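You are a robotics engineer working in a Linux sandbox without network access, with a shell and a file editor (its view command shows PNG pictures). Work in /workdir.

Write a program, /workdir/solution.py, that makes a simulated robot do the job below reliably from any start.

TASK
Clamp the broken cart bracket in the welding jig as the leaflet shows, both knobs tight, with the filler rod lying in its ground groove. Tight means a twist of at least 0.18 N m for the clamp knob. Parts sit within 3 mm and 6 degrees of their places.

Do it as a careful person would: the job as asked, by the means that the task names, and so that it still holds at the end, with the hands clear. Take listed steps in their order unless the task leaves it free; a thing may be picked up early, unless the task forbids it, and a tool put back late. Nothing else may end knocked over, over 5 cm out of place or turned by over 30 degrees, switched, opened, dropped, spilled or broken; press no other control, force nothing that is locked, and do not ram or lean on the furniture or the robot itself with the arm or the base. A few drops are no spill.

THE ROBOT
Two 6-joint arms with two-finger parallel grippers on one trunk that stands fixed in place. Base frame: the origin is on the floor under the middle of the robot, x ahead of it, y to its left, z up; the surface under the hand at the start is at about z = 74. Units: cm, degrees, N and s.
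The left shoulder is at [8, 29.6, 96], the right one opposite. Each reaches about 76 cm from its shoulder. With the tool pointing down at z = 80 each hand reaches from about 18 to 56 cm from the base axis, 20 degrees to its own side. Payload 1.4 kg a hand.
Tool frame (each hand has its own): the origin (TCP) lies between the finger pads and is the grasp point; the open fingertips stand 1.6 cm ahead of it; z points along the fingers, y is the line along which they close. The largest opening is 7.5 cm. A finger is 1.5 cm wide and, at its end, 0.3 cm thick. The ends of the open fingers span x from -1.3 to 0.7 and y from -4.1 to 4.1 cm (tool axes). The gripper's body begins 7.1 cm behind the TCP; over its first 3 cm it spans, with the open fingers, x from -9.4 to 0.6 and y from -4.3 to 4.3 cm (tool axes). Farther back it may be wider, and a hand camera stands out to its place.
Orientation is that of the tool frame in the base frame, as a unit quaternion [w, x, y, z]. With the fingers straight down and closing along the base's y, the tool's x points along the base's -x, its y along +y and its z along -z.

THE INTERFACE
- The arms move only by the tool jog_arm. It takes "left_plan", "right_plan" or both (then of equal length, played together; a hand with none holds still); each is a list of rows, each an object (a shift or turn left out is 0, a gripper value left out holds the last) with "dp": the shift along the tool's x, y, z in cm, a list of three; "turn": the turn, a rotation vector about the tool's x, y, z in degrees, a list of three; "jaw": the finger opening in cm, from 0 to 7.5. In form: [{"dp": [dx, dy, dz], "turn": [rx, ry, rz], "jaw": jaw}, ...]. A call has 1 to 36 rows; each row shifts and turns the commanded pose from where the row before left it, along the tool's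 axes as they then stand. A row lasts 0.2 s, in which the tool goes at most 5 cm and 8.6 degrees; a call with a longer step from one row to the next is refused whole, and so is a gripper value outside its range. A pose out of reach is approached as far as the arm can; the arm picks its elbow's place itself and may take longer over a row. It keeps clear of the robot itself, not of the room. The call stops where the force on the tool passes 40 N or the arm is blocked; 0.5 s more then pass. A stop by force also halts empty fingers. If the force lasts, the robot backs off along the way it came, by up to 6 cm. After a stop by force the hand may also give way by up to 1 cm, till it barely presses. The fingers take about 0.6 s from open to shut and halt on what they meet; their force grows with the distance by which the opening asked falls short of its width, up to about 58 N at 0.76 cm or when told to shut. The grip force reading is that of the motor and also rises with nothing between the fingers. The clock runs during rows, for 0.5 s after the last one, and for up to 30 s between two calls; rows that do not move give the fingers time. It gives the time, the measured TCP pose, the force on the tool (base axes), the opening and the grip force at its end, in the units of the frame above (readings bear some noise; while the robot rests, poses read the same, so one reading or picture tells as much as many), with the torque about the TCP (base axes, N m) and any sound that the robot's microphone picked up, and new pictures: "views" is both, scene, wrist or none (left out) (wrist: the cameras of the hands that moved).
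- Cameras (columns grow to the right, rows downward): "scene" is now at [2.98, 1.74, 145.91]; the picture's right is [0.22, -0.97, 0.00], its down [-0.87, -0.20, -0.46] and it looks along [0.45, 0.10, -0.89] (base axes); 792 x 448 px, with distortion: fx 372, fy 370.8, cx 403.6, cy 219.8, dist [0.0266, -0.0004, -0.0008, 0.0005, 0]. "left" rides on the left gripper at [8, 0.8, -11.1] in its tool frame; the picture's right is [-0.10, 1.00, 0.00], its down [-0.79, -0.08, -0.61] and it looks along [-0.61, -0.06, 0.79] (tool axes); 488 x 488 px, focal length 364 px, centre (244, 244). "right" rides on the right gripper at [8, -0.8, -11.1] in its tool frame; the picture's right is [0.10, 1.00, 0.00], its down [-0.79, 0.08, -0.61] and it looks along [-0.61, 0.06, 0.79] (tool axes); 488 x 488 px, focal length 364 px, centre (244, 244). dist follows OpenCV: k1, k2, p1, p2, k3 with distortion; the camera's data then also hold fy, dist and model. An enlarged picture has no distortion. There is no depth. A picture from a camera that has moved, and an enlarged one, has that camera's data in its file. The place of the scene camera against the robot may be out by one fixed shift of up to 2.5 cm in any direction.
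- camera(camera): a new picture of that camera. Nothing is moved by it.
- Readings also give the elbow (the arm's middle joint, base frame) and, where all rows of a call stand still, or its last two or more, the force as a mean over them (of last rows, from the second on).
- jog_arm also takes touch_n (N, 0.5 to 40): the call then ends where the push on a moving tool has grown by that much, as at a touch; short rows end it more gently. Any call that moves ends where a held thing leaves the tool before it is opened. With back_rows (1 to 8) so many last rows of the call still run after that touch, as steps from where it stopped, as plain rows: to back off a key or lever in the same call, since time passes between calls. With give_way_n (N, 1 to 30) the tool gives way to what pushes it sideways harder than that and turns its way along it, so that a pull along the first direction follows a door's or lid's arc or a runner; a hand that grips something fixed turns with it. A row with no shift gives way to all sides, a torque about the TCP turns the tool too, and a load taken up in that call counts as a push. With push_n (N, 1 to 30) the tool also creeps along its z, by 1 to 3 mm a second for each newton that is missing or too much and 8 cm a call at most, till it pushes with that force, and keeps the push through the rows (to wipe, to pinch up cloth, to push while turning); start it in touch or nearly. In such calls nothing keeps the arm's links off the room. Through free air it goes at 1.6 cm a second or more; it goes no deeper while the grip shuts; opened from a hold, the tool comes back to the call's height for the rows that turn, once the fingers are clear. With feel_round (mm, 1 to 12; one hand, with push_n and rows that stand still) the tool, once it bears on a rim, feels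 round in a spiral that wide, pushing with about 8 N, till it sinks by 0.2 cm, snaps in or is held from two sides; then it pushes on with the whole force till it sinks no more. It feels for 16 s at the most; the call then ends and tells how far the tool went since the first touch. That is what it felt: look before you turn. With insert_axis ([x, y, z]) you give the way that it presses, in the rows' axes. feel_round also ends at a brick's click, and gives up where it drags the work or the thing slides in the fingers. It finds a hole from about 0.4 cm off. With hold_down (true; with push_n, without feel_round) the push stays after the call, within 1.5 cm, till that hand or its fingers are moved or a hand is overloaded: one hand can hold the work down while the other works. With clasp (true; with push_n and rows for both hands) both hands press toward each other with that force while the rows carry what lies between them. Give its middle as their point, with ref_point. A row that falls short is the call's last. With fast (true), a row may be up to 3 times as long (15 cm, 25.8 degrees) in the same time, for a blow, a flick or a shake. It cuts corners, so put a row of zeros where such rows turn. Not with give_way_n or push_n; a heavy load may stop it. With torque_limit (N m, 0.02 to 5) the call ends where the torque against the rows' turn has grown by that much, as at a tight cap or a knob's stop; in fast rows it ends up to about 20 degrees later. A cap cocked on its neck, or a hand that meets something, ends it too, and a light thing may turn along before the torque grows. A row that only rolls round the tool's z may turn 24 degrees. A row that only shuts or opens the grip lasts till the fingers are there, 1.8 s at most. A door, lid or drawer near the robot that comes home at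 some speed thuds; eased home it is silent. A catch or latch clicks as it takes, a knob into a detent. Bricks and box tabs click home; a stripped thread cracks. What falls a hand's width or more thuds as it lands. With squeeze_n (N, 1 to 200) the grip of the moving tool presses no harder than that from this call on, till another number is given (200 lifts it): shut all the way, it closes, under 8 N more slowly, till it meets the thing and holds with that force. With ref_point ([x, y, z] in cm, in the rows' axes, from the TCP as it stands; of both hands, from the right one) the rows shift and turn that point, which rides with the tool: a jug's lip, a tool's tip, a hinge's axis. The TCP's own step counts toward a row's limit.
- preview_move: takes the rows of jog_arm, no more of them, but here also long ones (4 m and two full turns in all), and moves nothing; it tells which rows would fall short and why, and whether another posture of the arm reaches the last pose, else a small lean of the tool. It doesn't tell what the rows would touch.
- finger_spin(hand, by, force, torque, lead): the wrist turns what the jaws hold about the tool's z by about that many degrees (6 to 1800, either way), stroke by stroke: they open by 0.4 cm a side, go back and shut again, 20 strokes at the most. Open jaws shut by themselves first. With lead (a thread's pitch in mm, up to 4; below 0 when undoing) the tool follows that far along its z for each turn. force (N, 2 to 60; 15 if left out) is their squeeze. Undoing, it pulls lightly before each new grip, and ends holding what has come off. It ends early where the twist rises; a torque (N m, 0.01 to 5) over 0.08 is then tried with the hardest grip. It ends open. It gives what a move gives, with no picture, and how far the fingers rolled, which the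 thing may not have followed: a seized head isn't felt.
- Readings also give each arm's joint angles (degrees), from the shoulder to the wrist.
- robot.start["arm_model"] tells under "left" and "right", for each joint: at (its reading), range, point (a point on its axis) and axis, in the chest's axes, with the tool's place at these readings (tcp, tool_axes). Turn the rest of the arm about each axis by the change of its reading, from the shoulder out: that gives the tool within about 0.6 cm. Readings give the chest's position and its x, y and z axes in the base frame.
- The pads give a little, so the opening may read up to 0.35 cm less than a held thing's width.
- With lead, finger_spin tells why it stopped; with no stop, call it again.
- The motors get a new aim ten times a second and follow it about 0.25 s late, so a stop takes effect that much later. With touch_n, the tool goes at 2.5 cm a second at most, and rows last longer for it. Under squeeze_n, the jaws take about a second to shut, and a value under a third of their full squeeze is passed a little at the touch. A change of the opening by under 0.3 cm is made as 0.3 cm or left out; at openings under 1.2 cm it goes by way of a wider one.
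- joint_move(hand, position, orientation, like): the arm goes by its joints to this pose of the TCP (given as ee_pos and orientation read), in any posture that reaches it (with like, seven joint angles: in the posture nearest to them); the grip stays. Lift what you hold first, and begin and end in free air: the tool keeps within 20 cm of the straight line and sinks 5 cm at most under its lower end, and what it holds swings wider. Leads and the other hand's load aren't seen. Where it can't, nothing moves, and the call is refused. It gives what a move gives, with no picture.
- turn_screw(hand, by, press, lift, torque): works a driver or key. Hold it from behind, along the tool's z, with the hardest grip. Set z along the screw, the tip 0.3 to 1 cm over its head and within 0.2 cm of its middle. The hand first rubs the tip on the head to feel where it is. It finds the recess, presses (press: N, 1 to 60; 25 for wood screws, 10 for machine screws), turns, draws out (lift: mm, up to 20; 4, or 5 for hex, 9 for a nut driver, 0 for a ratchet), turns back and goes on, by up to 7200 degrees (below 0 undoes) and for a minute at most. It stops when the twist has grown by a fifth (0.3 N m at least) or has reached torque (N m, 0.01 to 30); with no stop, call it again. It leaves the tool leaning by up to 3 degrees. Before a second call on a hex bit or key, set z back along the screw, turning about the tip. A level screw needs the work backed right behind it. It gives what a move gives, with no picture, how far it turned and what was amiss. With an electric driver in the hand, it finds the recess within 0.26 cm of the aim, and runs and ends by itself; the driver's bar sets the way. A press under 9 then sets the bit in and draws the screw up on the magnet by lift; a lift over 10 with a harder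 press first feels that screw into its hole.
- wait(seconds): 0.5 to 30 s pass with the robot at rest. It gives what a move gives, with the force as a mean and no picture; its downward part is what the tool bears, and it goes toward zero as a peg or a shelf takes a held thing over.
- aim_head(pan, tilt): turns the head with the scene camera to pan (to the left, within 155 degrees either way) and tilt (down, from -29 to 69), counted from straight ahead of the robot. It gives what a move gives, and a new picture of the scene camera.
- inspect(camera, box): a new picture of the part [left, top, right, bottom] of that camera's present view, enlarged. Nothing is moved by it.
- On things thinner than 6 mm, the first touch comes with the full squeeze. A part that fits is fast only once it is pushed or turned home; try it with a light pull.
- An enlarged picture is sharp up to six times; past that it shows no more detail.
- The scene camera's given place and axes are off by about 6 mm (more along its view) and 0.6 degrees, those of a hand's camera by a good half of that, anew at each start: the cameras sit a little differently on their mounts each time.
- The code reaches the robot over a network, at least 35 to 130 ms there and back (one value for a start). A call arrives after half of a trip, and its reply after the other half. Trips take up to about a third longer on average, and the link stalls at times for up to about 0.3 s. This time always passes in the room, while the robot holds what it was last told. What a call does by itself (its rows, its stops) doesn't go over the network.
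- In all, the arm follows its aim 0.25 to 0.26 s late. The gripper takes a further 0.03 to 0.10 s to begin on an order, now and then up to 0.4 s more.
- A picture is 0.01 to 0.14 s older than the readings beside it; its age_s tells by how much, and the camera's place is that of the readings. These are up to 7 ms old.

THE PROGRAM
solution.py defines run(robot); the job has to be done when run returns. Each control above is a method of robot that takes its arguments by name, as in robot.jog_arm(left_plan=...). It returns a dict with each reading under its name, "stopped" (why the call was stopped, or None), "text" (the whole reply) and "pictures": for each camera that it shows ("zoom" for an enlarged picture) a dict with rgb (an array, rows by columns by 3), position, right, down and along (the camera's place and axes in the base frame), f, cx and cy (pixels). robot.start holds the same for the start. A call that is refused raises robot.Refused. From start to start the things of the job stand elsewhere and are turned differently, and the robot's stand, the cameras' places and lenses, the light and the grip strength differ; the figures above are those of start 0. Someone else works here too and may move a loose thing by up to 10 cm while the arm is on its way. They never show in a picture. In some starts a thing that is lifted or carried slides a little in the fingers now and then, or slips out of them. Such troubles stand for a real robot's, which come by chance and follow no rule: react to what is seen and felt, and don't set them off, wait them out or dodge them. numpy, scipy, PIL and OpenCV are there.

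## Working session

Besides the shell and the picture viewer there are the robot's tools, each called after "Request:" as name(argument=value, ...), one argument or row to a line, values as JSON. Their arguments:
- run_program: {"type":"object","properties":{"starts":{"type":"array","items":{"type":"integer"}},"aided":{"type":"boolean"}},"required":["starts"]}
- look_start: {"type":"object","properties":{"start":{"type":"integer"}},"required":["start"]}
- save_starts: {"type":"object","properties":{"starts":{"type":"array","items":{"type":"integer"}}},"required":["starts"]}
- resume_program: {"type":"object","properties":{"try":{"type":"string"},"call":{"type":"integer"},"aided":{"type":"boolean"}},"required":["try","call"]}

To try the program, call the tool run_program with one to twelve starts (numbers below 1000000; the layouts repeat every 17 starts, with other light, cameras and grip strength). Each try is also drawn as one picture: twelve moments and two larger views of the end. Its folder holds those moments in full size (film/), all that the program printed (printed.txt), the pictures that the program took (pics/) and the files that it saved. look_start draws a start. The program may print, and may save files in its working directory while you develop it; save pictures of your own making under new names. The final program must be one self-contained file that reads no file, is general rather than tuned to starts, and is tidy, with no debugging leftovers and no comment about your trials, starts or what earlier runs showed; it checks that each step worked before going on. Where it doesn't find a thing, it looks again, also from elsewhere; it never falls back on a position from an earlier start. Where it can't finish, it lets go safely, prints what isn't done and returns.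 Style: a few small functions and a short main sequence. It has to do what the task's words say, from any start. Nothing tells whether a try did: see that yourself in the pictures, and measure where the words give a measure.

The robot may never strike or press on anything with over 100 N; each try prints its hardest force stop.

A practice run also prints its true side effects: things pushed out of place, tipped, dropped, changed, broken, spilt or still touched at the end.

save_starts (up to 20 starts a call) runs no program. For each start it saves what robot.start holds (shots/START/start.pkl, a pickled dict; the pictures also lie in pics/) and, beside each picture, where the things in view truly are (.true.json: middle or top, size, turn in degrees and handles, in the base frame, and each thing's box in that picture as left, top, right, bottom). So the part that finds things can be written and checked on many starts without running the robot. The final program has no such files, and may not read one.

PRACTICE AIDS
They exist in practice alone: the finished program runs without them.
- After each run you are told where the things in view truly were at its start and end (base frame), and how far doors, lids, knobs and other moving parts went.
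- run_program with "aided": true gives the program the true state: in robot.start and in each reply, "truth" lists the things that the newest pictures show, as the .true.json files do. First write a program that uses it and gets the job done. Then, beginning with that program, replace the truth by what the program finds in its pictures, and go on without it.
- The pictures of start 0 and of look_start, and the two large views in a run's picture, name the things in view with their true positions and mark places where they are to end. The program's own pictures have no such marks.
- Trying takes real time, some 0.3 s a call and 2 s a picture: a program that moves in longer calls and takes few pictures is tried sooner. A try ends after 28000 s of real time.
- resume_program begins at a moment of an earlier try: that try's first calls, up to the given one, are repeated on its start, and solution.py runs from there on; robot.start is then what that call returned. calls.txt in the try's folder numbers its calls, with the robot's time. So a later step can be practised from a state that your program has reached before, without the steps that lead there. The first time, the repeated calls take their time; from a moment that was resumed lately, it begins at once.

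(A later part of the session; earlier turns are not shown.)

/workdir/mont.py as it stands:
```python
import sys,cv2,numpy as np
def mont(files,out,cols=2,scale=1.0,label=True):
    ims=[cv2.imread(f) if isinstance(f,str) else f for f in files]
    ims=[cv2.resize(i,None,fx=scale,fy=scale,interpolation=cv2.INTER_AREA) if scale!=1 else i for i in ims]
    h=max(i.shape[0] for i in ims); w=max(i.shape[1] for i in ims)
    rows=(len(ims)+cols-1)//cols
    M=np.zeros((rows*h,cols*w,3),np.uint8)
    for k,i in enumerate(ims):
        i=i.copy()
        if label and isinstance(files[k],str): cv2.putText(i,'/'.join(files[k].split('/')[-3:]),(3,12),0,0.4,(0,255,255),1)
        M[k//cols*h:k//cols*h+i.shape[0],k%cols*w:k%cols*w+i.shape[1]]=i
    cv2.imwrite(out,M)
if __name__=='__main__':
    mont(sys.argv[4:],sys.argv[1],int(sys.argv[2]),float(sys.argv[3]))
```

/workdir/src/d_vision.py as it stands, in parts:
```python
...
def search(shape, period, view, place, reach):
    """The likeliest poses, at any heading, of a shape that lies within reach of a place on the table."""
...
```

```bash
cd /workdir && sed -n '/STEP pin left/,/TROUBLE/p' runs/042_start268/dbg.txt | grep -v travel | cut -c1-170 | head -48; echo; sed -n '/STEP strap right/,/SEATED/p' runs/042_start269/dbg.txt | grep -v travel | cut -c1-170
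```

```text
[107 268s] STEP pin left 0.70 [ 64.85  24.7   79.33 -31.59  40.    -0.  ] [ 52.89  -6.67  79.22 -30.29  40.     0.  ] twist 0.00 [-0.71  0.41  4.82] 3.00
[110 278s]    locate pin 0.76 [-0.01  0.18  0.03 -0.4  -0.04  0.14] d025
[112 280s]    locate pin 0.75 [-0.3  -0.45 -0.18  0.06  0.    0.02] d026
[115 285s]    gripped 1.06 1.20 1.20 [-0.1  -0.02  0.03 -0.13  0.03 -0.07] [1.  0.3 1.5]
[120 298s]    measure 0.85 slid [ 0.    0.37  0.03  0.15 -0.01 -0.06] hand [ 0.18 -0.23  0.1   0.1  -0.27 -0.02] d027 d028
[120 298s]       miss [-0.44 -0.19  0.    0.26  0.17 -2.51] 0.32
[122 301s]       miss [ 0.17 -0.16  0.   -0.07  0.01 -0.14] 0.07
[124 303s]       miss [ 0.11 -0.2   0.   -0.06  0.01  0.04] 0.06
[125 306s]       sink 1.06 [-0.   -0.    0.   -0.03  0.06 -0.59] [-5.9  3.6 11.6] [0.13 0.14 0.02]
[126 307s]       at [-0.1   0.11 -0.75  0.03  0.03 -0.04]
[130 315s]    measure 0.83 slid [ 0.12  0.07 -0.09  0.01 -0.01  0.  ] hand [ 0.08 -0.14  0.15  0.18 -0.21  0.01] d029 d030
[130 315s]       miss [-0.01 -0.12  0.   -0.18  0.15 -1.59] 0.24
[132 319s]       miss [ 0.18 -0.38  0.    0.05 -0.09  0.02] 0.10
[134 321s]       miss [-0.22 -0.1   0.   -0.08 -0.01  0.08] 0.08
[136 325s]       miss [-0.04 -0.1   0.    0.05 -0.13  0.31] 0.14
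[138 328s]       miss [ 0.05  0.26  0.   -0.11  0.13  0.04] 0.17
[140 331s]       miss [0.11 0.06 0.   0.02 0.01 0.2 ] 0.02
[141 337s]       sink 0.90 [-0.07 -0.1   0.11  0.01 -0.   -0.4 ] [-3.7  2.2  5.1] [0.04 0.06 0.01]
[142 338s]       at [-0.18 -0.28 -0.52  0.01 -0.01 -0.03]
[146 349s]    measure 0.84 slid [ 0.07  0.11 -0.02  0.   -0.   -0.  ] hand [ 0.27  0.02  0.04  0.1  -0.28 -0.05] d031 d032
[146 349s]       miss [-0.37 -0.39  0.   -0.06  0.2  -1.49] 0.20
[148 354s]       miss [ 0.24 -0.12  0.    0.09  0.02 -0.22] 0.10
[150 357s]       miss [ 0.12 -0.02  0.    0.    0.09 -0.2 ] 0.09
[152 361s]       miss [ 0.37 -0.07  0.   -0.09 -0.01 -0.21] 0.09
[154 364s]       miss [ 0.15  0.07  0.   -0.14 -0.11 -0.15] 0.18
[156 366s]       miss [ 0.04 -0.07  0.   -0.09 -0.14 -0.05] 0.16
[158 369s]       miss [-0.21  0.08  0.    0.06  0.06  0.01] 0.08
[159 371s]       sink 1.09 [ 0.14 -0.16  0.19  0.01  0.09 -0.63] [-4.8  3.7  7.2] [ 0.06  0.09 -0.03]
[160 372s]       at [ 0.34 -0.29 -0.3   0.   -0.   -0.06]
[160 372s] TROUBLE the pin does not go in
[228 476s] STEP pin left 0.54 [ 64.67  20.03  79.38 -15.54  35.    -0.  ] [ 52.96  10.31  79.26 -15.29  35.    -0.  ] twist 0.00 [-0.73  0.2   4.86] 3.00
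[231 482s]    locate pin 0.62 [ 0.31  0.25 -0.24 -0.45  0.01  0.12] d044
[233 484s]    locate pin 0.69 [-0.09 -0.32  0.47  0.08  0.17 -0.04] d045
[236 487s]    gripped 1.06 1.20 1.20 [ 0.07 -0.03 -0.15 -0.18 -0.02 -0.06] [1.  0.8 0.2]
[241 496s]    measure 0.78 slid [-0.18  0.56  0.13  0.03  0.01  0.08] hand [-0.11 -0.08 -0.25  0.02 -0.1  -0.1 ] d046 d047
[241 497s]       miss [-0.31 -0.48  0.    0.07  0.2  -2.01] 0.21
[243 500s]       miss [ 0.12 -0.02  0.    0.02  0.03  0.07] 0.04
[244 502s]       sink 1.03 [-0.   -0.    0.   -0.    0.06 -0.92] [-0.9 -0.6  0.6] [0.01 0.02 0.  ]
[245 503s]       at [-0.01 -0.03 -0.44  0.03 -0.03 -0.53]
[246 505s]       sink 0.50 [ 0.12  0.08  0.03  0.02 -0.05 -0.62] [-0.4 -0.1  0.3] [0.01 0.04 0.02]
[247 507s]       sink 0.50 [-0.   -0.    0.   -0.    0.05 -0.49] [-0.1 -0.3 -1.2] [-0.04  0.02  0.  ]
[248 508s]       sink 0.50 [-0.   -0.   -0.   -0.01 -0.03 -0.29] [-3.3  0.8  7.6] [0.03 0.15 0.05]
[249 509s]       down [ 0.   -0.03 -0.42  0.04 -0.02  0.04]
[257 518s] SEATED pin 0.79 [ 0.37 -0.12  0.04  0.04 -0.02  0.11] d048 d049 d050
[263 525s] STEP heel right 8.42 [ 56.17 -28.    76.91  35.47  30.    -0.  ] [38.66 11.41 76.9  30.   30.    0.  ] twist 0.00 [-0.    0.68  2.9 ] 3.38
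[266 531s]    locate heel 0.80 [ 2.1   1.72 -0.26 -0.38  0.19  0.01] d051
[268 533s]    locate heel 0.74 [-0.99 -0.48 -0.05 -0.05 -0.23  0.14] d052
[270 535s]    gripped 1.53 1.58 1.58 [ 0.45  0.36 -0.21 -0.   -0.09  0.05] [-0.8  0.4  1.2]

[356 645s] STEP strap right 0.87 [32.41 24.3  75.81 61.98 40.   -0.  ] [ 50.32 -13.11  80.24   0.75  40.     0.  ] twist 0.00 [-0.82  0.    1.82] 3.96
[359 649s]    locate strap 0.77 [ 0.67  0.02  0.04 -0.3  -0.1   0.54] d066
[361 650s]    locate strap 0.71 [ 0.04  0.18  0.04 -0.15 -0.04  0.03] d067
[363 652s]    gripped 2.08 2.16 2.16 [-0.15  0.21 -0.01  0.05 -0.02  0.09] [-1.  -2.9  1.9]
[368 661s]    measure 0.79 slid [-0.72  0.63  0.98 -0.2   0.02  0.11] hand [ 0.1  -0.97  0.07 -0.05  0.19 -0.12] d068 d069
[368 661s]       miss [-1.69 -0.15  0.16  0.01 -0.27 -1.89] 0.28
[370 663s]       miss [-0.22 -0.26  0.38  0.06  0.06 -0.18] 0.10
[372 664s]       miss [-0.22 -0.25  0.32  0.06  0.04 -0.12] 0.08
[374 666s]       miss [ 0.01  0.32 -0.12 -0.1  -0.07 -0.13] 0.12
[376 668s]       miss [ 0.11  0.21 -0.17 -0.03 -0.03  0.05] 0.04
[377 669s]       sink 1.05 [-0.32 -0.   -0.12  0.02 -0.15 -0.71] [-6.1 -1.8  8.9] [0.02 0.07 0.  ]
[378 670s]       at [-0.38 -0.21  0.08  0.    0.02 -0.22]
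[382 675s]    measure 0.80 slid [-0.19  0.01  0.09 -0.01 -0.    0.01] hand [ 0.02 -0.87 -0.08  0.02  0.08 -0.12] d070 d071
[382 675s]       miss [-0.2   0.95 -0.12  0.06 -0.19 -1.61] 0.21
[384 676s]       miss [-0.04 -0.05 -0.22  0.03 -0.2   0.09] 0.21
[386 678s]       miss [-0.14 -0.12 -0.03 -0.06 -0.04  0.08] 0.07
[388 680s]       miss [-0.12 -0.14  0.   -0.03 -0.02  0.07] 0.04
[389 681s]       sink 1.03 [-0.3  -0.25  0.14 -0.03  0.03 -0.66] [-2.9 -1.5  5.9] [-0.01  0.01  0.02]
[390 682s]       at [-0.11 -0.22 -0.09  0.06 -0.01 -0.19]
[394 687s]    measure 0.79 slid [-0.03  0.01  0.04  0.01  0.    0.  ] hand [ 0.07 -0.92 -0.08  0.02  0.05 -0.11] d072 d073
[394 687s]       miss [-0.25  0.39  0.42  0.    0.09 -1.71] 0.10
[396 688s]       miss [ 0.09  0.34 -0.01 -0.04 -0.05 -0.06] 0.07
[398 690s]       miss [-0.01  0.1  -0.17  0.02 -0.11 -0.01] 0.12
[400 692s]       miss [ 0.04  0.07 -0.17  0.05 -0.09  0.04] 0.11
[402 693s]       miss [ 0.05  0.16 -0.2   0.05 -0.09  0.05] 0.11
[404 695s]       miss [-0.09 -0.1   0.15  0.04 -0.03  0.02] 0.06
[405 696s]       sink 1.08 [-0.1   0.15 -0.04 -0.02 -0.01 -1.03] [ 0.1 -0.6 -1.1] [ 0.02  0.03 -0.01]
[406 698s]       at [-0.05  0.13 -0.42 -0.05  0.   -0.6 ]
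[407 699s]       sink 0.44 [-0.11  0.11 -0.04 -0.08  0.01 -0.4 ] [-0.4 -0.3 -1.6] [-0.03  0.   -0.02]
[408 700s]       sink 0.44 [ 0.    0.   -0.    0.02  0.04 -0.47] [-0.1 -0.3 -0.3] [-0.01  0.02  0.02]
[409 701s]       sink 0.44 [ 0.1  -0.26  0.04  0.06 -0.06 -0.29] [-2.1 -1.2  3.2] [ 0.05 -0.1   0.03]
[410 702s]       down [ 0.31  0.63 -0.07 -0.01  0.01  0.03]
[418 709s] SEATED strap 0.84 [ 0.15 -0.62  0.42  0.03 -0.01 -0.  ] d074 d075 d076
```

```bash
cd /workdir && python3 mont.py v/a.jpg 2 1 runs/042_start268/d02[78].jpg runs/042_start268/d03[12].jpg
```

```text
(no output)
```

View /workdir/v/a.jpg

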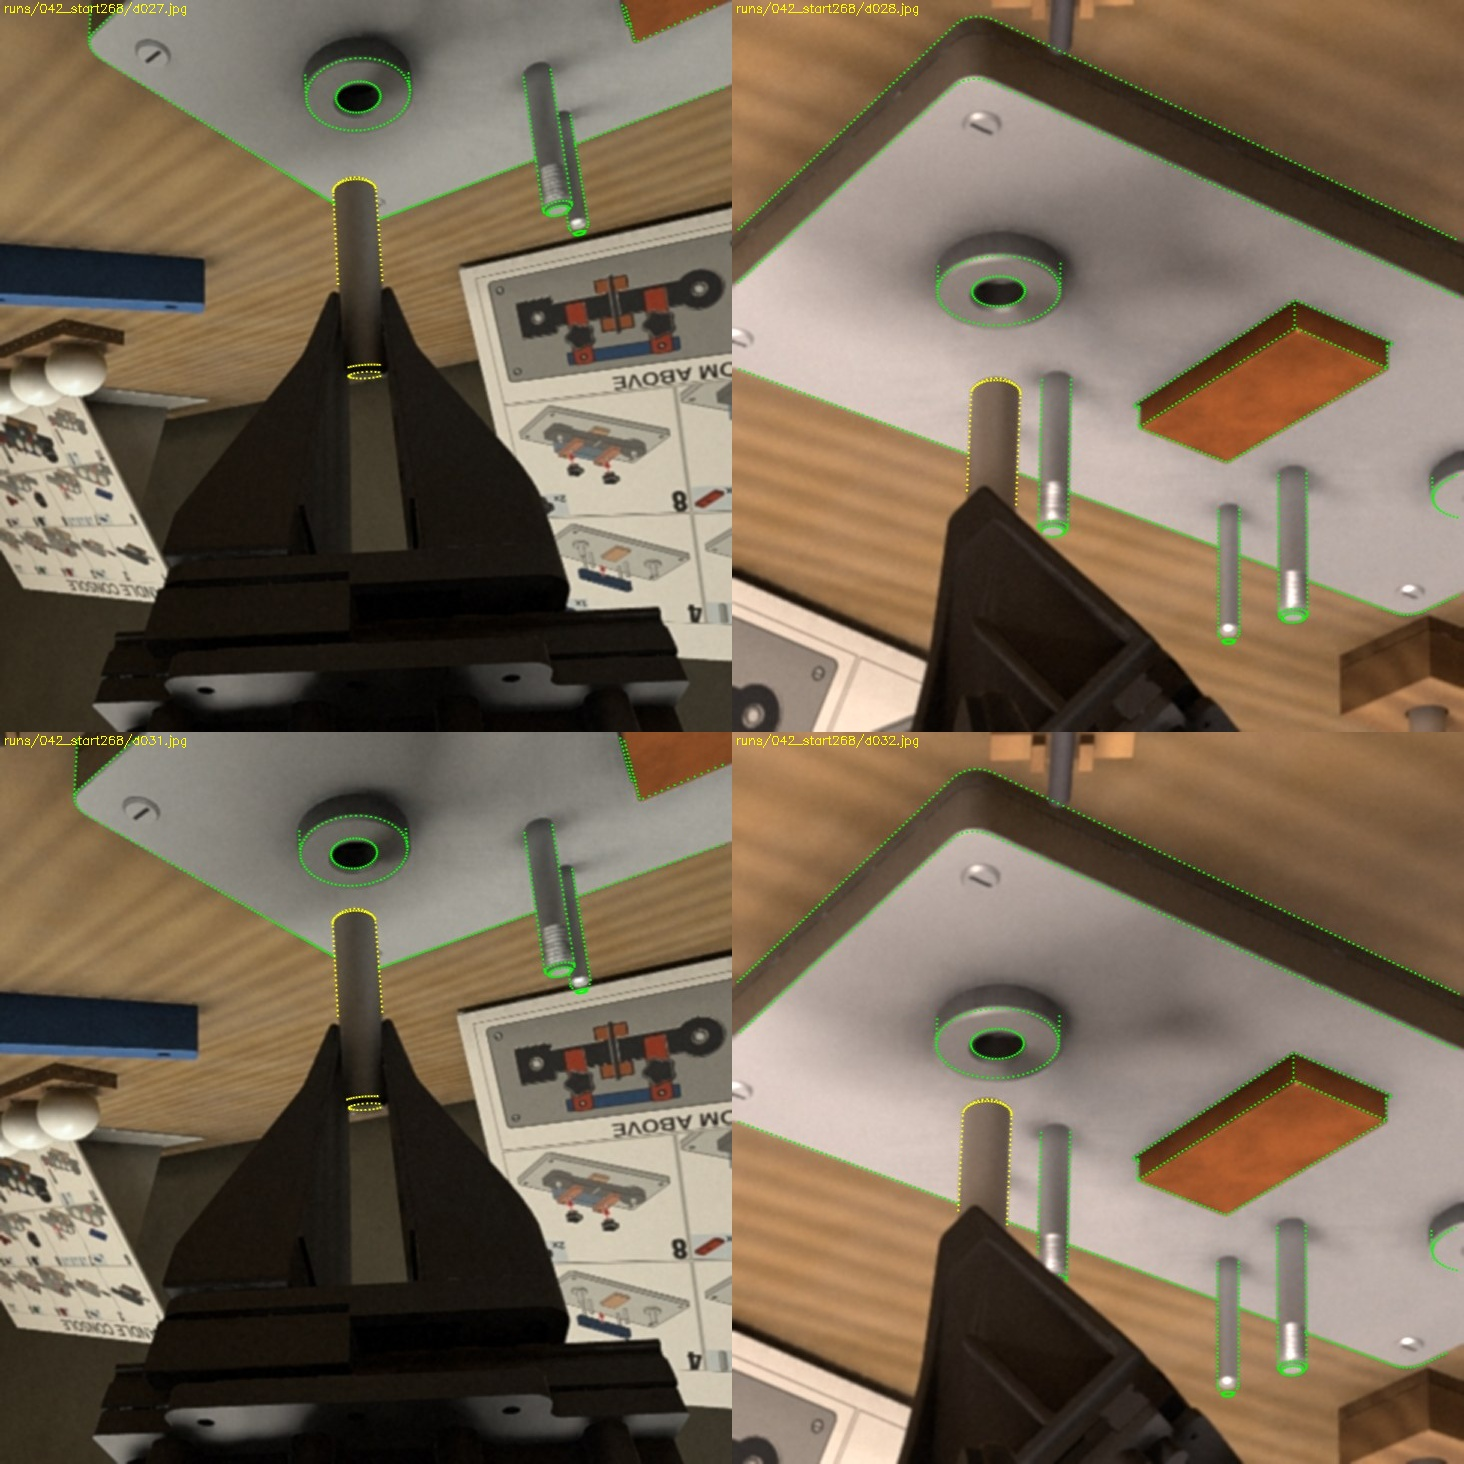

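```bash
cd /workdir && cat > t53.py <<'EOF'
import glob,re,collections,numpy as np
np.set_printoptions(precision=2,suppress=True,linewidth=170)
rows=collections.defaultdict(list)
for f in sorted(glob.glob('runs/0[34]*/dbg.txt')):
    kind=None
    for l in open(f):
        m=re.search(r'STEP (\w+) (\w+) \S+ \[.*?\] \[(.*?)\]',l)
        if m: kind=m[1]; arm=m[2]; end=np.array(m[3].split(),float); tries=0
        m=re.search(r'  at \[(.*?)\]',l)
        if m: tries+=1; at=np.array(m[1].split(),float)
        m=re.search(r'  down \[(.*?)\]',l)
        if m and kind in('pin','strap','heel','round','square'):
            d=np.array(m[1].split(),float); a=np.radians(end[3]); h=np.array([np.cos(a),np.sin(a)])
            if d[5]<0.5: rows[kind].append((end[4],d[3:5]@h,d[3:5]@[-h[1],h[0]],tries,end[0],end[1],end[3],arm=='left'))
for k,v in rows.items():
    v=np.array(v); print(k)
    for lo,hi in((-50,7),(7,17),(17,27),(27,33),(33,38),(38,60)):
        s=v[(v[:,0]>lo)&(v[:,0]<=hi)]
        if len(s): print('  tilt',lo,hi,len(s),'along',s[:,1].mean().round(3),s[:,1].std().round(3),'across',s[:,2].mean().round(3),s[:,2].std().round(3),'retry',(s[:,3]>1).sum())
v=np.array(rows['pin']); print(v[(v[:,0]>33)])
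EOF
python3 t53.py
```

```text
pin
  tilt -50 7 1 along 0.039 0.0 across 0.01 0.0 retry 0
  tilt 7 17 6 along 0.026 0.047 across 0.023 0.042 retry 0
  tilt 17 27 74 along 0.004 0.043 across 0.0 0.037 retry 0
  tilt 27 33 37 along 0.006 0.038 across 0.005 0.029 retry 0
  tilt 33 38 28 along -0.021 0.049 across -0.008 0.029 retry 3
  tilt 38 60 10 along -0.034 0.042 across -0.012 0.029 retry 4
heel
  tilt -50 7 5 along -0.034 0.02 across 0.016 0.018 retry 0
  tilt 7 17 1 along -0.05 0.0 across 0.02 0.0 retry 0
  tilt 17 27 19 along -0.027 0.028 across 0.006 0.016 retry 0
  tilt 27 33 10 along -0.017 0.017 across -0.002 0.022 retry 0
  tilt 33 38 4 along 0.002 0.045 across 0.02 0.019 retry 0
  tilt 38 60 39 along 0.022 0.06 across 0.013 0.046 retry 4
round
  tilt -50 7 21 along -0.032 0.089 across -0.005 0.053 retry 1
  tilt 7 17 20 along 0.01 0.065 across 0.003 0.05 retry 0
  tilt 17 27 34 along 0.001 0.081 across 0.009 0.048 retry 0
  tilt 27 33 4 along -0.052 0.079 across -0.008 0.036 retry 0
  tilt 38 60 1 along -0.001 0.0 across 0.07 0.0 retry 0
square
  tilt -50 7 36 along -0.066 0.05 across 0.011 0.048 retry 0
  tilt 7 17 9 along -0.028 0.035 across -0.01 0.027 retry 0
  tilt 17 27 24 along -0.024 0.058 across -0.032 0.039 retry 0
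  tilt 38 60 9 along 0.079 0.087 across 0.01 0.083 retry 2
strap
  tilt -50 7 2 along 0.03 0.0 across -0.0 0.02 retry 0
  tilt 7 17 10 along -0.042 0.027 across -0.001 0.029 retry 0
  tilt 17 27 63 along -0.007 0.049 across 0.003 0.032 retry 5
  tilt 27 33 39 along 0.043 0.057 across -0.012 0.027 retry 3
  tilt 33 38 5 along 0.072 0.036 across -0.022 0.021 retry 0
  tilt 38 60 24 along 0.07 0.055 across -0.015 0.043 retry 7
[[ 45.    -0.     0.01   2.    47.25 -15.91 -90.31   1.  ]
 [ 35.     0.04  -0.01   1.    43.28 -16.63 -45.85   1.  ]
 [ 35.    -0.06  -0.     1.    41.33 -16.94 -90.44   1.  ]
 [ 35.     0.01  -0.03   1.    41.99 -16.51  30.36   0.  ]
 [ 35.     0.03  -0.01   1.    43.28 -16.63 -45.84   1.  ]
 [ 35.    -0.06   0.01   1.    41.34 -16.94 -90.44   1.  ]
 [ 35.    -0.    -0.02   1.    41.99 -16.5   30.37   0.  ]
 [ 35.    -0.06   0.     1.    47.68   1.1  -89.63   1.  ]
 [ 35.    -0.02  -0.05   1.    49.54 -10.35 -75.3    1.  ]
 [ 35.    -0.02   0.02   1.    41.61 -16.12 -89.49   1.  ]
 [ 40.    -0.02   0.04   1.    46.19  -9.43 -45.06   1.  ]
 [ 35.    -0.     0.04   1.    42.25 -16.03  30.1    0.  ]
 [ 40.     0.02  -0.01   1.    51.92  -6.49 -14.53   1.  ]
 [ 35.     0.03   0.02   1.    51.85  10.7  -14.53   1.  ]
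 [ 45.    -0.08  -0.04   2.    47.67 -15.94 -89.71   1.  ]
 [ 35.    -0.03   0.03   1.    41.84 -15.98 -44.5    1.  ]
 [ 35.    -0.03  -0.     1.    48.83 -10.58 -75.33   1.  ]
 [ 40.    -0.03  -0.02   3.    52.76  -6.4  -14.59   1.  ]
 [ 35.    -0.01  -0.02   1.    52.7   10.78 -14.59   1.  ]
 [ 40.    -0.05  -0.     1.    53.1   -3.95 -14.68   1.  ]
 [ 35.     0.    -0.04   2.    53.07  13.24 -14.68   1.  ]
 [ 40.     0.01  -0.02   2.    50.16  -6.64 -15.58   1.  ]
 [ 35.     0.01  -0.02   2.    50.4   10.54 -15.58   1.  ]
 [ 40.    -0.06  -0.01   1.    52.76  -6.4  -14.59   1.  ]
 [ 35.    -0.01   0.04   1.    52.7   10.78 -14.59   1.  ]
 [ 35.    -0.05   0.     1.    48.44 -11.33 -75.33   1.  ]
 [ 35.    -0.03  -0.01   1.    41.29 -16.99  30.38   0.  ]
 [ 35.     0.06   0.01   1.    53.1   -5.93  90.37   0.  ]
 [ 35.     0.05  -0.03   1.    52.26  12.22 -14.63   1.  ]
 [ 35.    -0.13   0.02   2.    51.31  -6.33 -44.7    0.  ]
 [ 35.     0.04   0.04   1.    51.03  10.53 -14.7    1.  ]
 [ 35.    -0.1   -0.08   1.    47.67   1.09 -89.63   1.  ]
 [ 35.    -0.08  -0.06   1.    46.28  -0.27 -89.26   1.  ]
 [ 35.    -0.07  -0.01   1.    44.12 -16.06 -90.78   1.  ]
 [ 40.    -0.01   0.01   1.    46.75 -12.45 -44.99   1.  ]
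 [ 35.     0.04  -0.01   1.    52.96  10.31 -15.29   1.  ]
 [ 45.    -0.12  -0.08   1.    47.97 -16.61 -89.25   1.  ]
 [ 35.    -0.1   -0.04   1.    41.07 -16.39 -45.63   1.  ]]
```

```bash
cd /workdir && ls && wc -l src/* && cat build.py final.py
```

```text
build.py
dbg.py
dev.py
e1.py
ed.py
final.py
mont.py
old
pics
res.py
runs
shots
solution.py
src
st.py
st2.py
start0
t1.py
t10.py
t11.py
t12.py
t13.py
t14.py
t15.py
t16.py
t17.py
t18.py
t19.py
t2.py
t20.py
t21.py
t22.py
t23.py
t24.py
t25.py
t26.py
t27.py
t28.py
t29.py
t3.py
t30.py
t31.py
t32.py
t33.py
t34.py
t35.py
t36.py
t37.py
t38.py
t39.py
t4.py
t40.py
t41.py
t42.py
t43.py
t44.py
t45.py
t46.py
t47.py
t48.py
t49.py
t5.py
t50.py
t51.py
t52.py
t53.py
t6.py
t7.py
t8.py
t9.py
v
x1.py
x10.py
x11.py
x12.py
x2.py
x3.py
x4.py
x5.py
x6.py
x7.py
x8.py
x9.py
  110 src/a_math.py
   97 src/b_shapes.py
  137 src/c_parts.py
  173 src/d_vision.py
  103 src/e_survey.py
  187 src/f_arm.py
  154 src/g_bench.py
  265 src/h_plan.py
  219 src/i_handle.py
   62 src/j_knob.py
   91 src/k_hunt.py
  168 src/l_main.py
 1766 total
import glob,sys
parts=[open(f).read().strip('\n') for f in sorted(glob.glob('src/[a-y]_*.py'))]
extra=[open(f).read() for f in sys.argv[1:]]
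open('solution.py','w').write('\n\n\n'.join(parts[:1]+[open('dbg.py').read()]+parts[1:]+extra).rstrip('\n')+'\n')
import glob,re,sys
parts=[open(f).read().strip('\n') for f in sorted(glob.glob('src/[a-y]_*.py'))]
text='\n\n\n'.join(parts)+'\n'
lines=[l for l in text.split('\n') if not re.match(r'\s*(DBG\(|else: DBG\(|SNAP\(|@logged)',l)]
text='\n'.join(lines)
text=text.replace('''as trouble:
            continue''',''':
            continue''').replace('Refused) :','Refused):')
assert 'DBG' not in text and 'SNAP' not in text
open(sys.argv[1] if len(sys.argv)>1 else 'solution.py','w').write(text)
compile(text,'solution.py','exec')
print(len(lines),'lines; longest',max(map(len,lines)))
```

```bash
cd /workdir && cat src/a_math.py src/b_shapes.py src/c_parts.py
```

```text
"""Sets up the broken cart bracket in the welding jig, in the order that the leaflet shows.

Lengths are in cm and angles in degrees. A pose is a 4 x 4 matrix; a motion is six numbers, a
rotation vector and a shift. Everything is measured by fitting edge models of the parts to pictures.
"""
import collections
import functools
import itertools

import cv2
import numpy as np
from scipy import ndimage
from scipy.spatial import ConvexHull
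from scipy.spatial.transform import Rotation

TABLE = 74.0
SIDE = {"left": 1.0, "right": -1.0}
X, Y, UP = np.eye(3)
DOWN = np.diag([-1.0, 1.0, -1.0])


class Trouble(Exception):
    """A step that did not work."""


# ---------------------------------------------------------------- poses

def rot(vector):
    return cv2.Rodrigues(np.radians(np.asarray(vector, float)))[0]


def rotvec(R):
    return Rotation.from_matrix(R).as_rotvec(degrees=True)


def pose(place=(0, 0, 0), R=None):
    T = np.eye(4)
    T[:3, 3] = place
    if R is not None:
        T[:3, :3] = R
    return T


def flat(x=0.0, y=0.0, z=0.0, yaw=0.0):
    return pose((x, y, z), rot(yaw * UP))


def inv(T):
    return pose(-T[:3, :3].T @ T[:3, 3], T[:3, :3].T)


def apply(T, points):
    return points @ T[:3, :3].T + T[:3, 3]


def about(place, vector):
    """A turn about an axis through a place; also for many at once."""
    R = Rotation.from_rotvec(vector, degrees=True).as_matrix()
    T = np.zeros((*R.shape[:-2], 4, 4)) + np.eye(4)
    T[..., :3, :3], T[..., :3, 3] = R, place - (R @ place[..., None])[..., 0]
    return T


def moved(T, motion):
    return pose(T[:3, 3] + motion[3:], rot(motion[:3]) @ T[:3, :3])


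def motion_between(A, B):
    return np.r_[rotvec(B[:3, :3] @ A[:3, :3].T), B[:3, 3] - A[:3, 3]]


def raised(T, height):
    return pose(height * UP) @ T


def heading(T):
    return bearing(T[:, 0])


def bearing(vector):
    return np.degrees(np.arctan2(vector[1], vector[0]))


def righting(direction):
    """The smallest turn that brings a direction upward."""
    return unit(np.cross(direction, UP) + 1e-7 * X) * np.degrees(np.arccos(np.clip(unit(direction)[2], -1, 1)))


def norm(vectors):
    return np.linalg.norm(vectors, axis=-1)


def unit(vectors):
    return vectors / np.maximum(norm(vectors), 1e-9)[..., None]


def spread(turn, shift):
    """The covariance of a motion with these standard deviations."""
    return np.diag(np.r_[np.ones(3) * turn, np.ones(3) * shift] ** 2)


def tool(place, yaw=0.0, tilt=0.0, lean=0.0):
    """A tool pose: pointing down, leant sideways, tilted away from its camera, then turned."""
    return pose(place, rot([0, 0, yaw]) @ rot([0, -tilt, 0]) @ rot([lean, 0, 0]) @ DOWN)


def tool_numbers(T):
    """The place, yaw, tilt and lean of a tool pose."""
    angles = Rotation.from_matrix(T[:3, :3] @ DOWN).as_euler("ZYX", degrees=True)
    return np.r_[T[:3, 3], angles * [1, -1, 1]]
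# ---------------------------------------------------------------- shapes

def circle(radius, x=0.0, y=0.0, angles=np.arange(0, 360, 15.0)):
    return np.c_[x + radius * np.cos(np.radians(angles)), y + radius * np.sin(np.radians(angles))]


def oblong(x0, x1, y0, y1, corner=0.0):
    middles = [(x1 - corner, y1 - corner), (x0 + corner, y1 - corner),
               (x0 + corner, y0 + corner), (x1 - corner, y0 + corner)]
    arc = np.linspace(0, 90, 5 if corner else 1)
    return np.vstack([circle(corner, x, y, arc + 90 * i) for i, (x, y) in enumerate(middles)])


def level(outline, z):
    return np.c_[outline, np.full(len(outline), z)]


class Shape:
    """Points along the edges of a thing, and the convex solids that it is made of.

    A row of `edges` holds a place, the edge's direction, the normals of its two faces, whether it
    is a sharp crease, and the length that it stands for. A solid is its corners and its planes.
    """

    def __init__(self, edges=np.zeros((0, 14)), solids=()):
        self.edges, self.solids = edges, list(solids)

    def __add__(self, other):
        return Shape(np.vstack([self.edges, other.edges]), self.solids + other.solids)

    def at(self, T):
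        edges = self.edges.copy()
        edges[:, :12] = (edges[:, :12].reshape(-1, 3) @ T[:3, :3].T).reshape(-1, 12)
        edges[:, :3] += T[:3, 3]
        back = inv(T)
        return Shape(edges, [(apply(T, corners), planes @ back) for corners, planes in self.solids])

    def corners(self):
        return np.vstack([corners for corners, _ in self.solids])

    def middle(self):
        return (self.corners().min(0) + self.corners().max(0)) / 2

    def hides(self, points, eye, margin):
        """Which points lie behind the shape, grown by the margin, as seen from the eye."""
        hidden = np.zeros(len(points), bool)
        sight = unit(points - eye)
        for corners, planes in self.solids:
            middle = corners.mean(0)
            miss = (middle - eye) @ (middle - eye) - (sight @ (middle - eye)) ** 2
            near = np.flatnonzero(~hidden & (miss < (norm(corners - middle).max() + 0.3) ** 2))
            outside = points[near] @ planes[:, :3].T + planes[:, 3] - margin
            rate = (eye - points[near]) @ planes[:, :3].T + 1e-9
            crossing = -outside / rate
            hidden[near] = np.where(rate < 0, crossing, 0).max(1) < np.where(rate > 0, crossing, 1).min(1)
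        return hidden


def edge(a, b, face, other_face, crease=True, spacing=0.15):
    length = norm(b - a)
    count = int(length / spacing) + 1
    places = a + np.outer((np.arange(count) + 0.5) / count, b - a)
    return np.c_[places, np.tile(np.r_[unit(b - a), face, other_face, crease, length / count], (count, 1))]


def skin(*rings, foot=True):
    """The edges of a surface through closed rings, from the lowest to the highest."""
    bands = [unit(np.cross(np.roll(a, -1, 0) - a, b - a)) for a, b in zip(rings, rings[1:])]
    count = len(rings[0])
    faces = [np.tile(-UP, (count, 1)), *bands, np.tile(UP, (count, 1))]
    rows = []
    for (k, ring), i in itertools.product(enumerate(rings), range(count)):
        face, above, beside = faces[k][i], faces[k + 1][i], faces[k][i - 1]
        if k or foot:
            rows.append(edge(ring[i], ring[(i + 1) % count], face, above, face @ above < 0.8))
        if k:
            rows.append(edge(rings[k - 1][i], ring[i], face, beside, face @ beside < 0.7))
    return Shape(np.vstack(rows))


def solid(*rings):
    corners = np.vstack(rings)
    return Shape(solids=[(corners, np.unique(ConvexHull(corners).equations.round(4), axis=0))])


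def convex(*rings, foot=True):
    return skin(*rings, foot=foot) + solid(*rings)


def prism(outline, bottom, top, foot=True):
    return convex(level(outline, bottom), level(outline, top), foot=foot)


def rim(outline, z):
    """The edge of a hole in a level face, which is the underside at height 0."""
    ring, face = level(outline, z), UP if z else -UP
    return Shape(np.vstack([edge(a, b, face, face) for a, b in zip(ring, np.roll(ring, -1, 0))]))
# ---------------------------------------------------------------- the jig and its parts

PLATE, BOSS = 1.65, 2.34                      # heights of the jig's plate and of its bosses
PIN_X, PIN_Y = -1.15, 8.6
STUD_X, DOWEL_X, POST_Y = 2.07, 4.7, 4.245
STUD_TOP, DOWEL_TOP = 6.23, 5.95


def post(radius, tip_radius, taper, x, y, bottom, top):
    return convex(level(circle(radius, x, y), bottom), level(circle(radius, x, y), top - taper),
                  level(circle(tip_radius, x, y), top), foot=False)


def jig_shape():
    shape = prism(oblong(-6.7, 6.7, -13.62, 13.62, 0.6), 0, PLATE) + rim(oblong(-4.3, 1.95, -1.7, 1.7), PLATE)
    for s in (1, -1):
        shape += prism(circle(1.525, PIN_X, s * PIN_Y), PLATE, BOSS, foot=False)
        shape += rim(circle(0.66, PIN_X, s * PIN_Y), BOSS)
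        shape += post(0.39, 0.3, 0.1, STUD_X, s * POST_Y, PLATE, STUD_TOP)
        shape += post(0.3, 0.15, 0.25, DOWEL_X, s * POST_Y, PLATE, DOWEL_TOP)
    return shape


def half_shape(head):
    """Half of the bracket: a head around the origin, and a bevelled shank along -y."""
    def rings(outline):
        return [level(np.vstack([outline, [-1.47, -length], [1.47, -length]]), z)
                for length, z in ((8.55, 0), (8.55, 1.585), (8.13, 2))]

    return (skin(*rings(head)) + rim(circle(0.66), 2) + solid(level(head, 0), level(head, 2))
            + solid(*rings([[1.47, 0], [-1.47, 0]])))


def knob_shape():
    angles = np.arange(0, 360, 9.0)
    star = circle(1, angles=angles) * (1.637 + 0.193 * np.cos(np.radians(5 * angles)))[:, None]
    shape = skin(level(star, 1.15), level(star, 2.07), level(0.872 * star, 2.3)) + prism(circle(0.88), 0, 1.15)
    for k in range(5):
        lobe = np.vstack([star[np.arange(8 * k - 4, 8 * k + 5)], [0, 0]])
        shape += solid(level(lobe, 1.15), level(lobe, 2.07), level(0.872 * lobe, 2.3))
    return shape


def rest_shape():
    shape = prism(oblong(-3.4, 3.4, -1.5, 1.5), 0, 0.3)
    for x in (-2.22, 2.22):
        shape += prism(oblong(x - 0.4, x + 0.4, -1.5, 1.5), 0.3, 1.4, foot=False)
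        for y in (-0.5, 0.5):
            shape += prism(oblong(x - 0.4, x + 0.4, y - 0.15, y + 0.15), 1.4, 1.7, foot=False)
    return shape


def finger_shape(s):
    rings = [level(oblong(-0.706 - 0.728 * (1.644 - z), front, *sorted([s * 0.03, s * (0.03 + thick)])), z)
             for z, front, thick in ((-5, 0.6, 2.35), (-1.127, 0.614, 0.714), (1.644, 0.554, 0.265))]
    shape = skin(*rings, foot=False) + solid(*rings[:2]) + solid(*rings[1:])
    shape.edges[:, 12] = 0
    return shape


SQUARE = oblong(-2.41, 2.41, -2.03, 2.42, 0.43)
SHAPES = {
    "jig": jig_shape(),
    "block": prism(oblong(-3, 3, -1.6, 1.6), 0, 2),
    "pin": convex(*[level(circle(r), z) for r, z in ((0.45, 0), (0.6, 0.15), (0.6, 5.25), (0.45, 5.4))]),
    "heel": prism(oblong(-0.79, 0.79, -6, 6, 0.2), 0, 2.8)
            + rim(circle(0.36, 0, POST_Y), 2.8) + rim(circle(0.36, 0, -POST_Y), 2.8),
    "round": half_shape(circle(2.25, angles=np.linspace(-49.2, 229.2, 32))),
    "square": half_shape(np.vstack([[1.47, -2.03], SQUARE[15:], SQUARE[:15], [-1.47, -2.03]])),
    "strap": sum((rim(circle(0.47), z) + rim(circle(0.37, DOWEL_X - STUD_X), z) for z in (0, 1)),
                 prism(oblong(-4.24, 3.52, -1.08, 1.08, 0.385), 0, 1)),
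    "knob": knob_shape(),
    "rod": prism(circle(0.25), -3.5, 3.5).at(pose((0, 0, 0.25), rot([0, 90, 0]))),
    "pin block": prism(oblong(-2, 2, -4.2, 4.2), 0, 2.3),
    "rod rest": rest_shape(),
}
PERIOD = {"block": 180, "pin": 15, "heel": 180, "knob": 72, "rod": 180, "pin block": 180, "rod rest": 180}
COLOUR = {"block": "copper", "heel": "blue", "strap": "red"}
HOLDERS = {"pin block": ("pin", [flat(0, 2.2, 0.5), flat(0, -2.2, 0.5)]), "rod rest": ("rod", [flat(z=1.4)])}
# Where the fingers take a part, the line along which they close, and a price. Dear grips only move it about.
DEAR = 2
SHANK_GRIPS = [((0, -5, 1.15), X, 1.3), ((0, -7.4, 1.15), X, 1.8), ((0, -2.5, 1), UP, DEAR)]
GRIPS = {
    "block": [((0, 0, 1.85), Y, 0), ((0, 0, 1.85), X, 1.5), ((0, 0, 1), X, DEAR),
              ((-1.5, 0, 1), Y, DEAR), ((-1.5, 0, 1), UP, DEAR)],
    "pin": [((0, 0, 3.95), axis, 0) for axis in level(circle(1)[:12], 0)]
           + [((0, 0, z), Y, DEAR + abs(z - 2.7) / 2) for z in (0.3, 1.2, 1.9, 2.7, 5.1)],
    "heel": [((0, y, 1.95), X, abs(y) / 3) for y in (0, -2, 2, -4.5, 4.5)] + [((0, y, 1.4), UP, DEAR) for y in (-4, 0, 4)],
    "round": [((0, 0, 1.15), rot(yaw * UP) @ X, abs(yaw) / 30) for yaw in (0, -15, 15, -30, 30)] + SHANK_GRIPS,
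    "square": [((0, -0.8, 1.15), X, 0), ((0, 1, 1.15), X, 0.7)] + SHANK_GRIPS,
    "strap": [((x, 0, 0.95), Y, abs(x) / 3) for x in (0, -1.8, 1.5, -3.2, 2.6)] + [((-2.5, 0, 0.5), UP, DEAR)],
    "knob": [((0, 0, 1.75), rot(yaw * UP) @ X, 0) for yaw in range(0, 180, 36)] + [((0, 0, 1.65), Y, DEAR)],
    "rod": [((x, 0, 0.25), Y, DEAR * (x != 0) + abs(x) / 5) for x in (0, -1.2, 1.2, -2.6, 2.6, -3.1, 3.1)],
}
# The directions in a part that may point upward when it has fallen over.
FALLEN = {"block": [Y, -X], "pin": [X], "heel": [X, Y], "strap": [Y, -X, X], "knob": [-UP, X, 0.874 * X + 0.486 * UP],
          "round": [-UP, Y, 0.1 * Y + X, 0.1 * Y - X], "square": [-UP, Y, 0.13 * Y + X, 0.13 * Y - X]}
# The leaflet's steps: a part, its pose in the jig, and the height at which it first meets the jig.
STEPS = [
    ("block", flat(-1.17, 0, 0.34), PLATE),
    ("pin", flat(PIN_X, -PIN_Y, 0.4), BOSS),
    ("pin", flat(PIN_X, PIN_Y, 0.4), BOSS),
    ("heel", flat(DOWEL_X, 0, PLATE), DOWEL_TOP),
    ("round", flat(PIN_X, PIN_Y, BOSS), 5.8),
    ("square", flat(PIN_X, -PIN_Y, BOSS, 180), 5.8),
    ("strap", flat(STUD_X, POST_Y, 4.42), STUD_TOP),
    ("strap", flat(STUD_X, -POST_Y, 4.42), STUD_TOP),
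    ("knob", flat(STUD_X, POST_Y, 5.45), STUD_TOP),
    ("knob", flat(STUD_X, -POST_Y, 5.45), STUD_TOP),
    ("rod", flat(PIN_X, 0, 4), 4.34),
]
# How far from its place the hand stops lowering a part.
RELEASE = {"block": (0, 0, 0.35), "knob": (0, 0, 0.65), "rod": (0.05, 0, 0.42)}
STROKE, PITCH = 72, 0.125    # a knob's turn from lobe to lobe, and its thread
FINGERS = {s: finger_shape(s) for s in (1, -1)}
PALM = (solid(level(oblong(-5.6, 0.6, -4.3, 4.3), -5), level(oblong(-9.4, 0.6, -4.3, 4.3), -7.1),
              level(oblong(-9.4, 0.6, -5, 5), -12))
        + solid(level(circle(3.6, -4.4), -12), level(circle(3.6, -4.4), -20)))
CAMERA_BOX = solid(*[level(oblong(x0, x1, -2.4, 2.4), z) for x0, x1, z in ((0.6, 9, -14.5), (0.6, 10.6, -12.7), (7, 9.1, -10.3))])


def fingers(opening):
    return FINGERS[1].at(pose((0, opening / 2, 0))) + FINGERS[-1].at(pose((0, -opening / 2, 0)))


def rests(kind, fallen=True):
    """The poses in which a thing lies on the ground around the origin: upright, or also fallen over."""
    for up in [UP] + FALLEN.get(kind, []) * int(fallen):
        T = pose(R=rot(righting(up)))
        shape = SHAPES[kind].at(T)
        yield pose(-np.r_[shape.middle()[:2], shape.corners()[:, 2].min()]) @ T


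def levelled(kind, T):
    """A thing's pose turned about its middle to the nearest way in which it can lie."""
    up = max((T[:3, :3] @ rest[2, :3] for rest in rests(kind)), key=lambda up: up[2])
    return about(apply(T, SHAPES[kind].middle()), righting(up)) @ T
```

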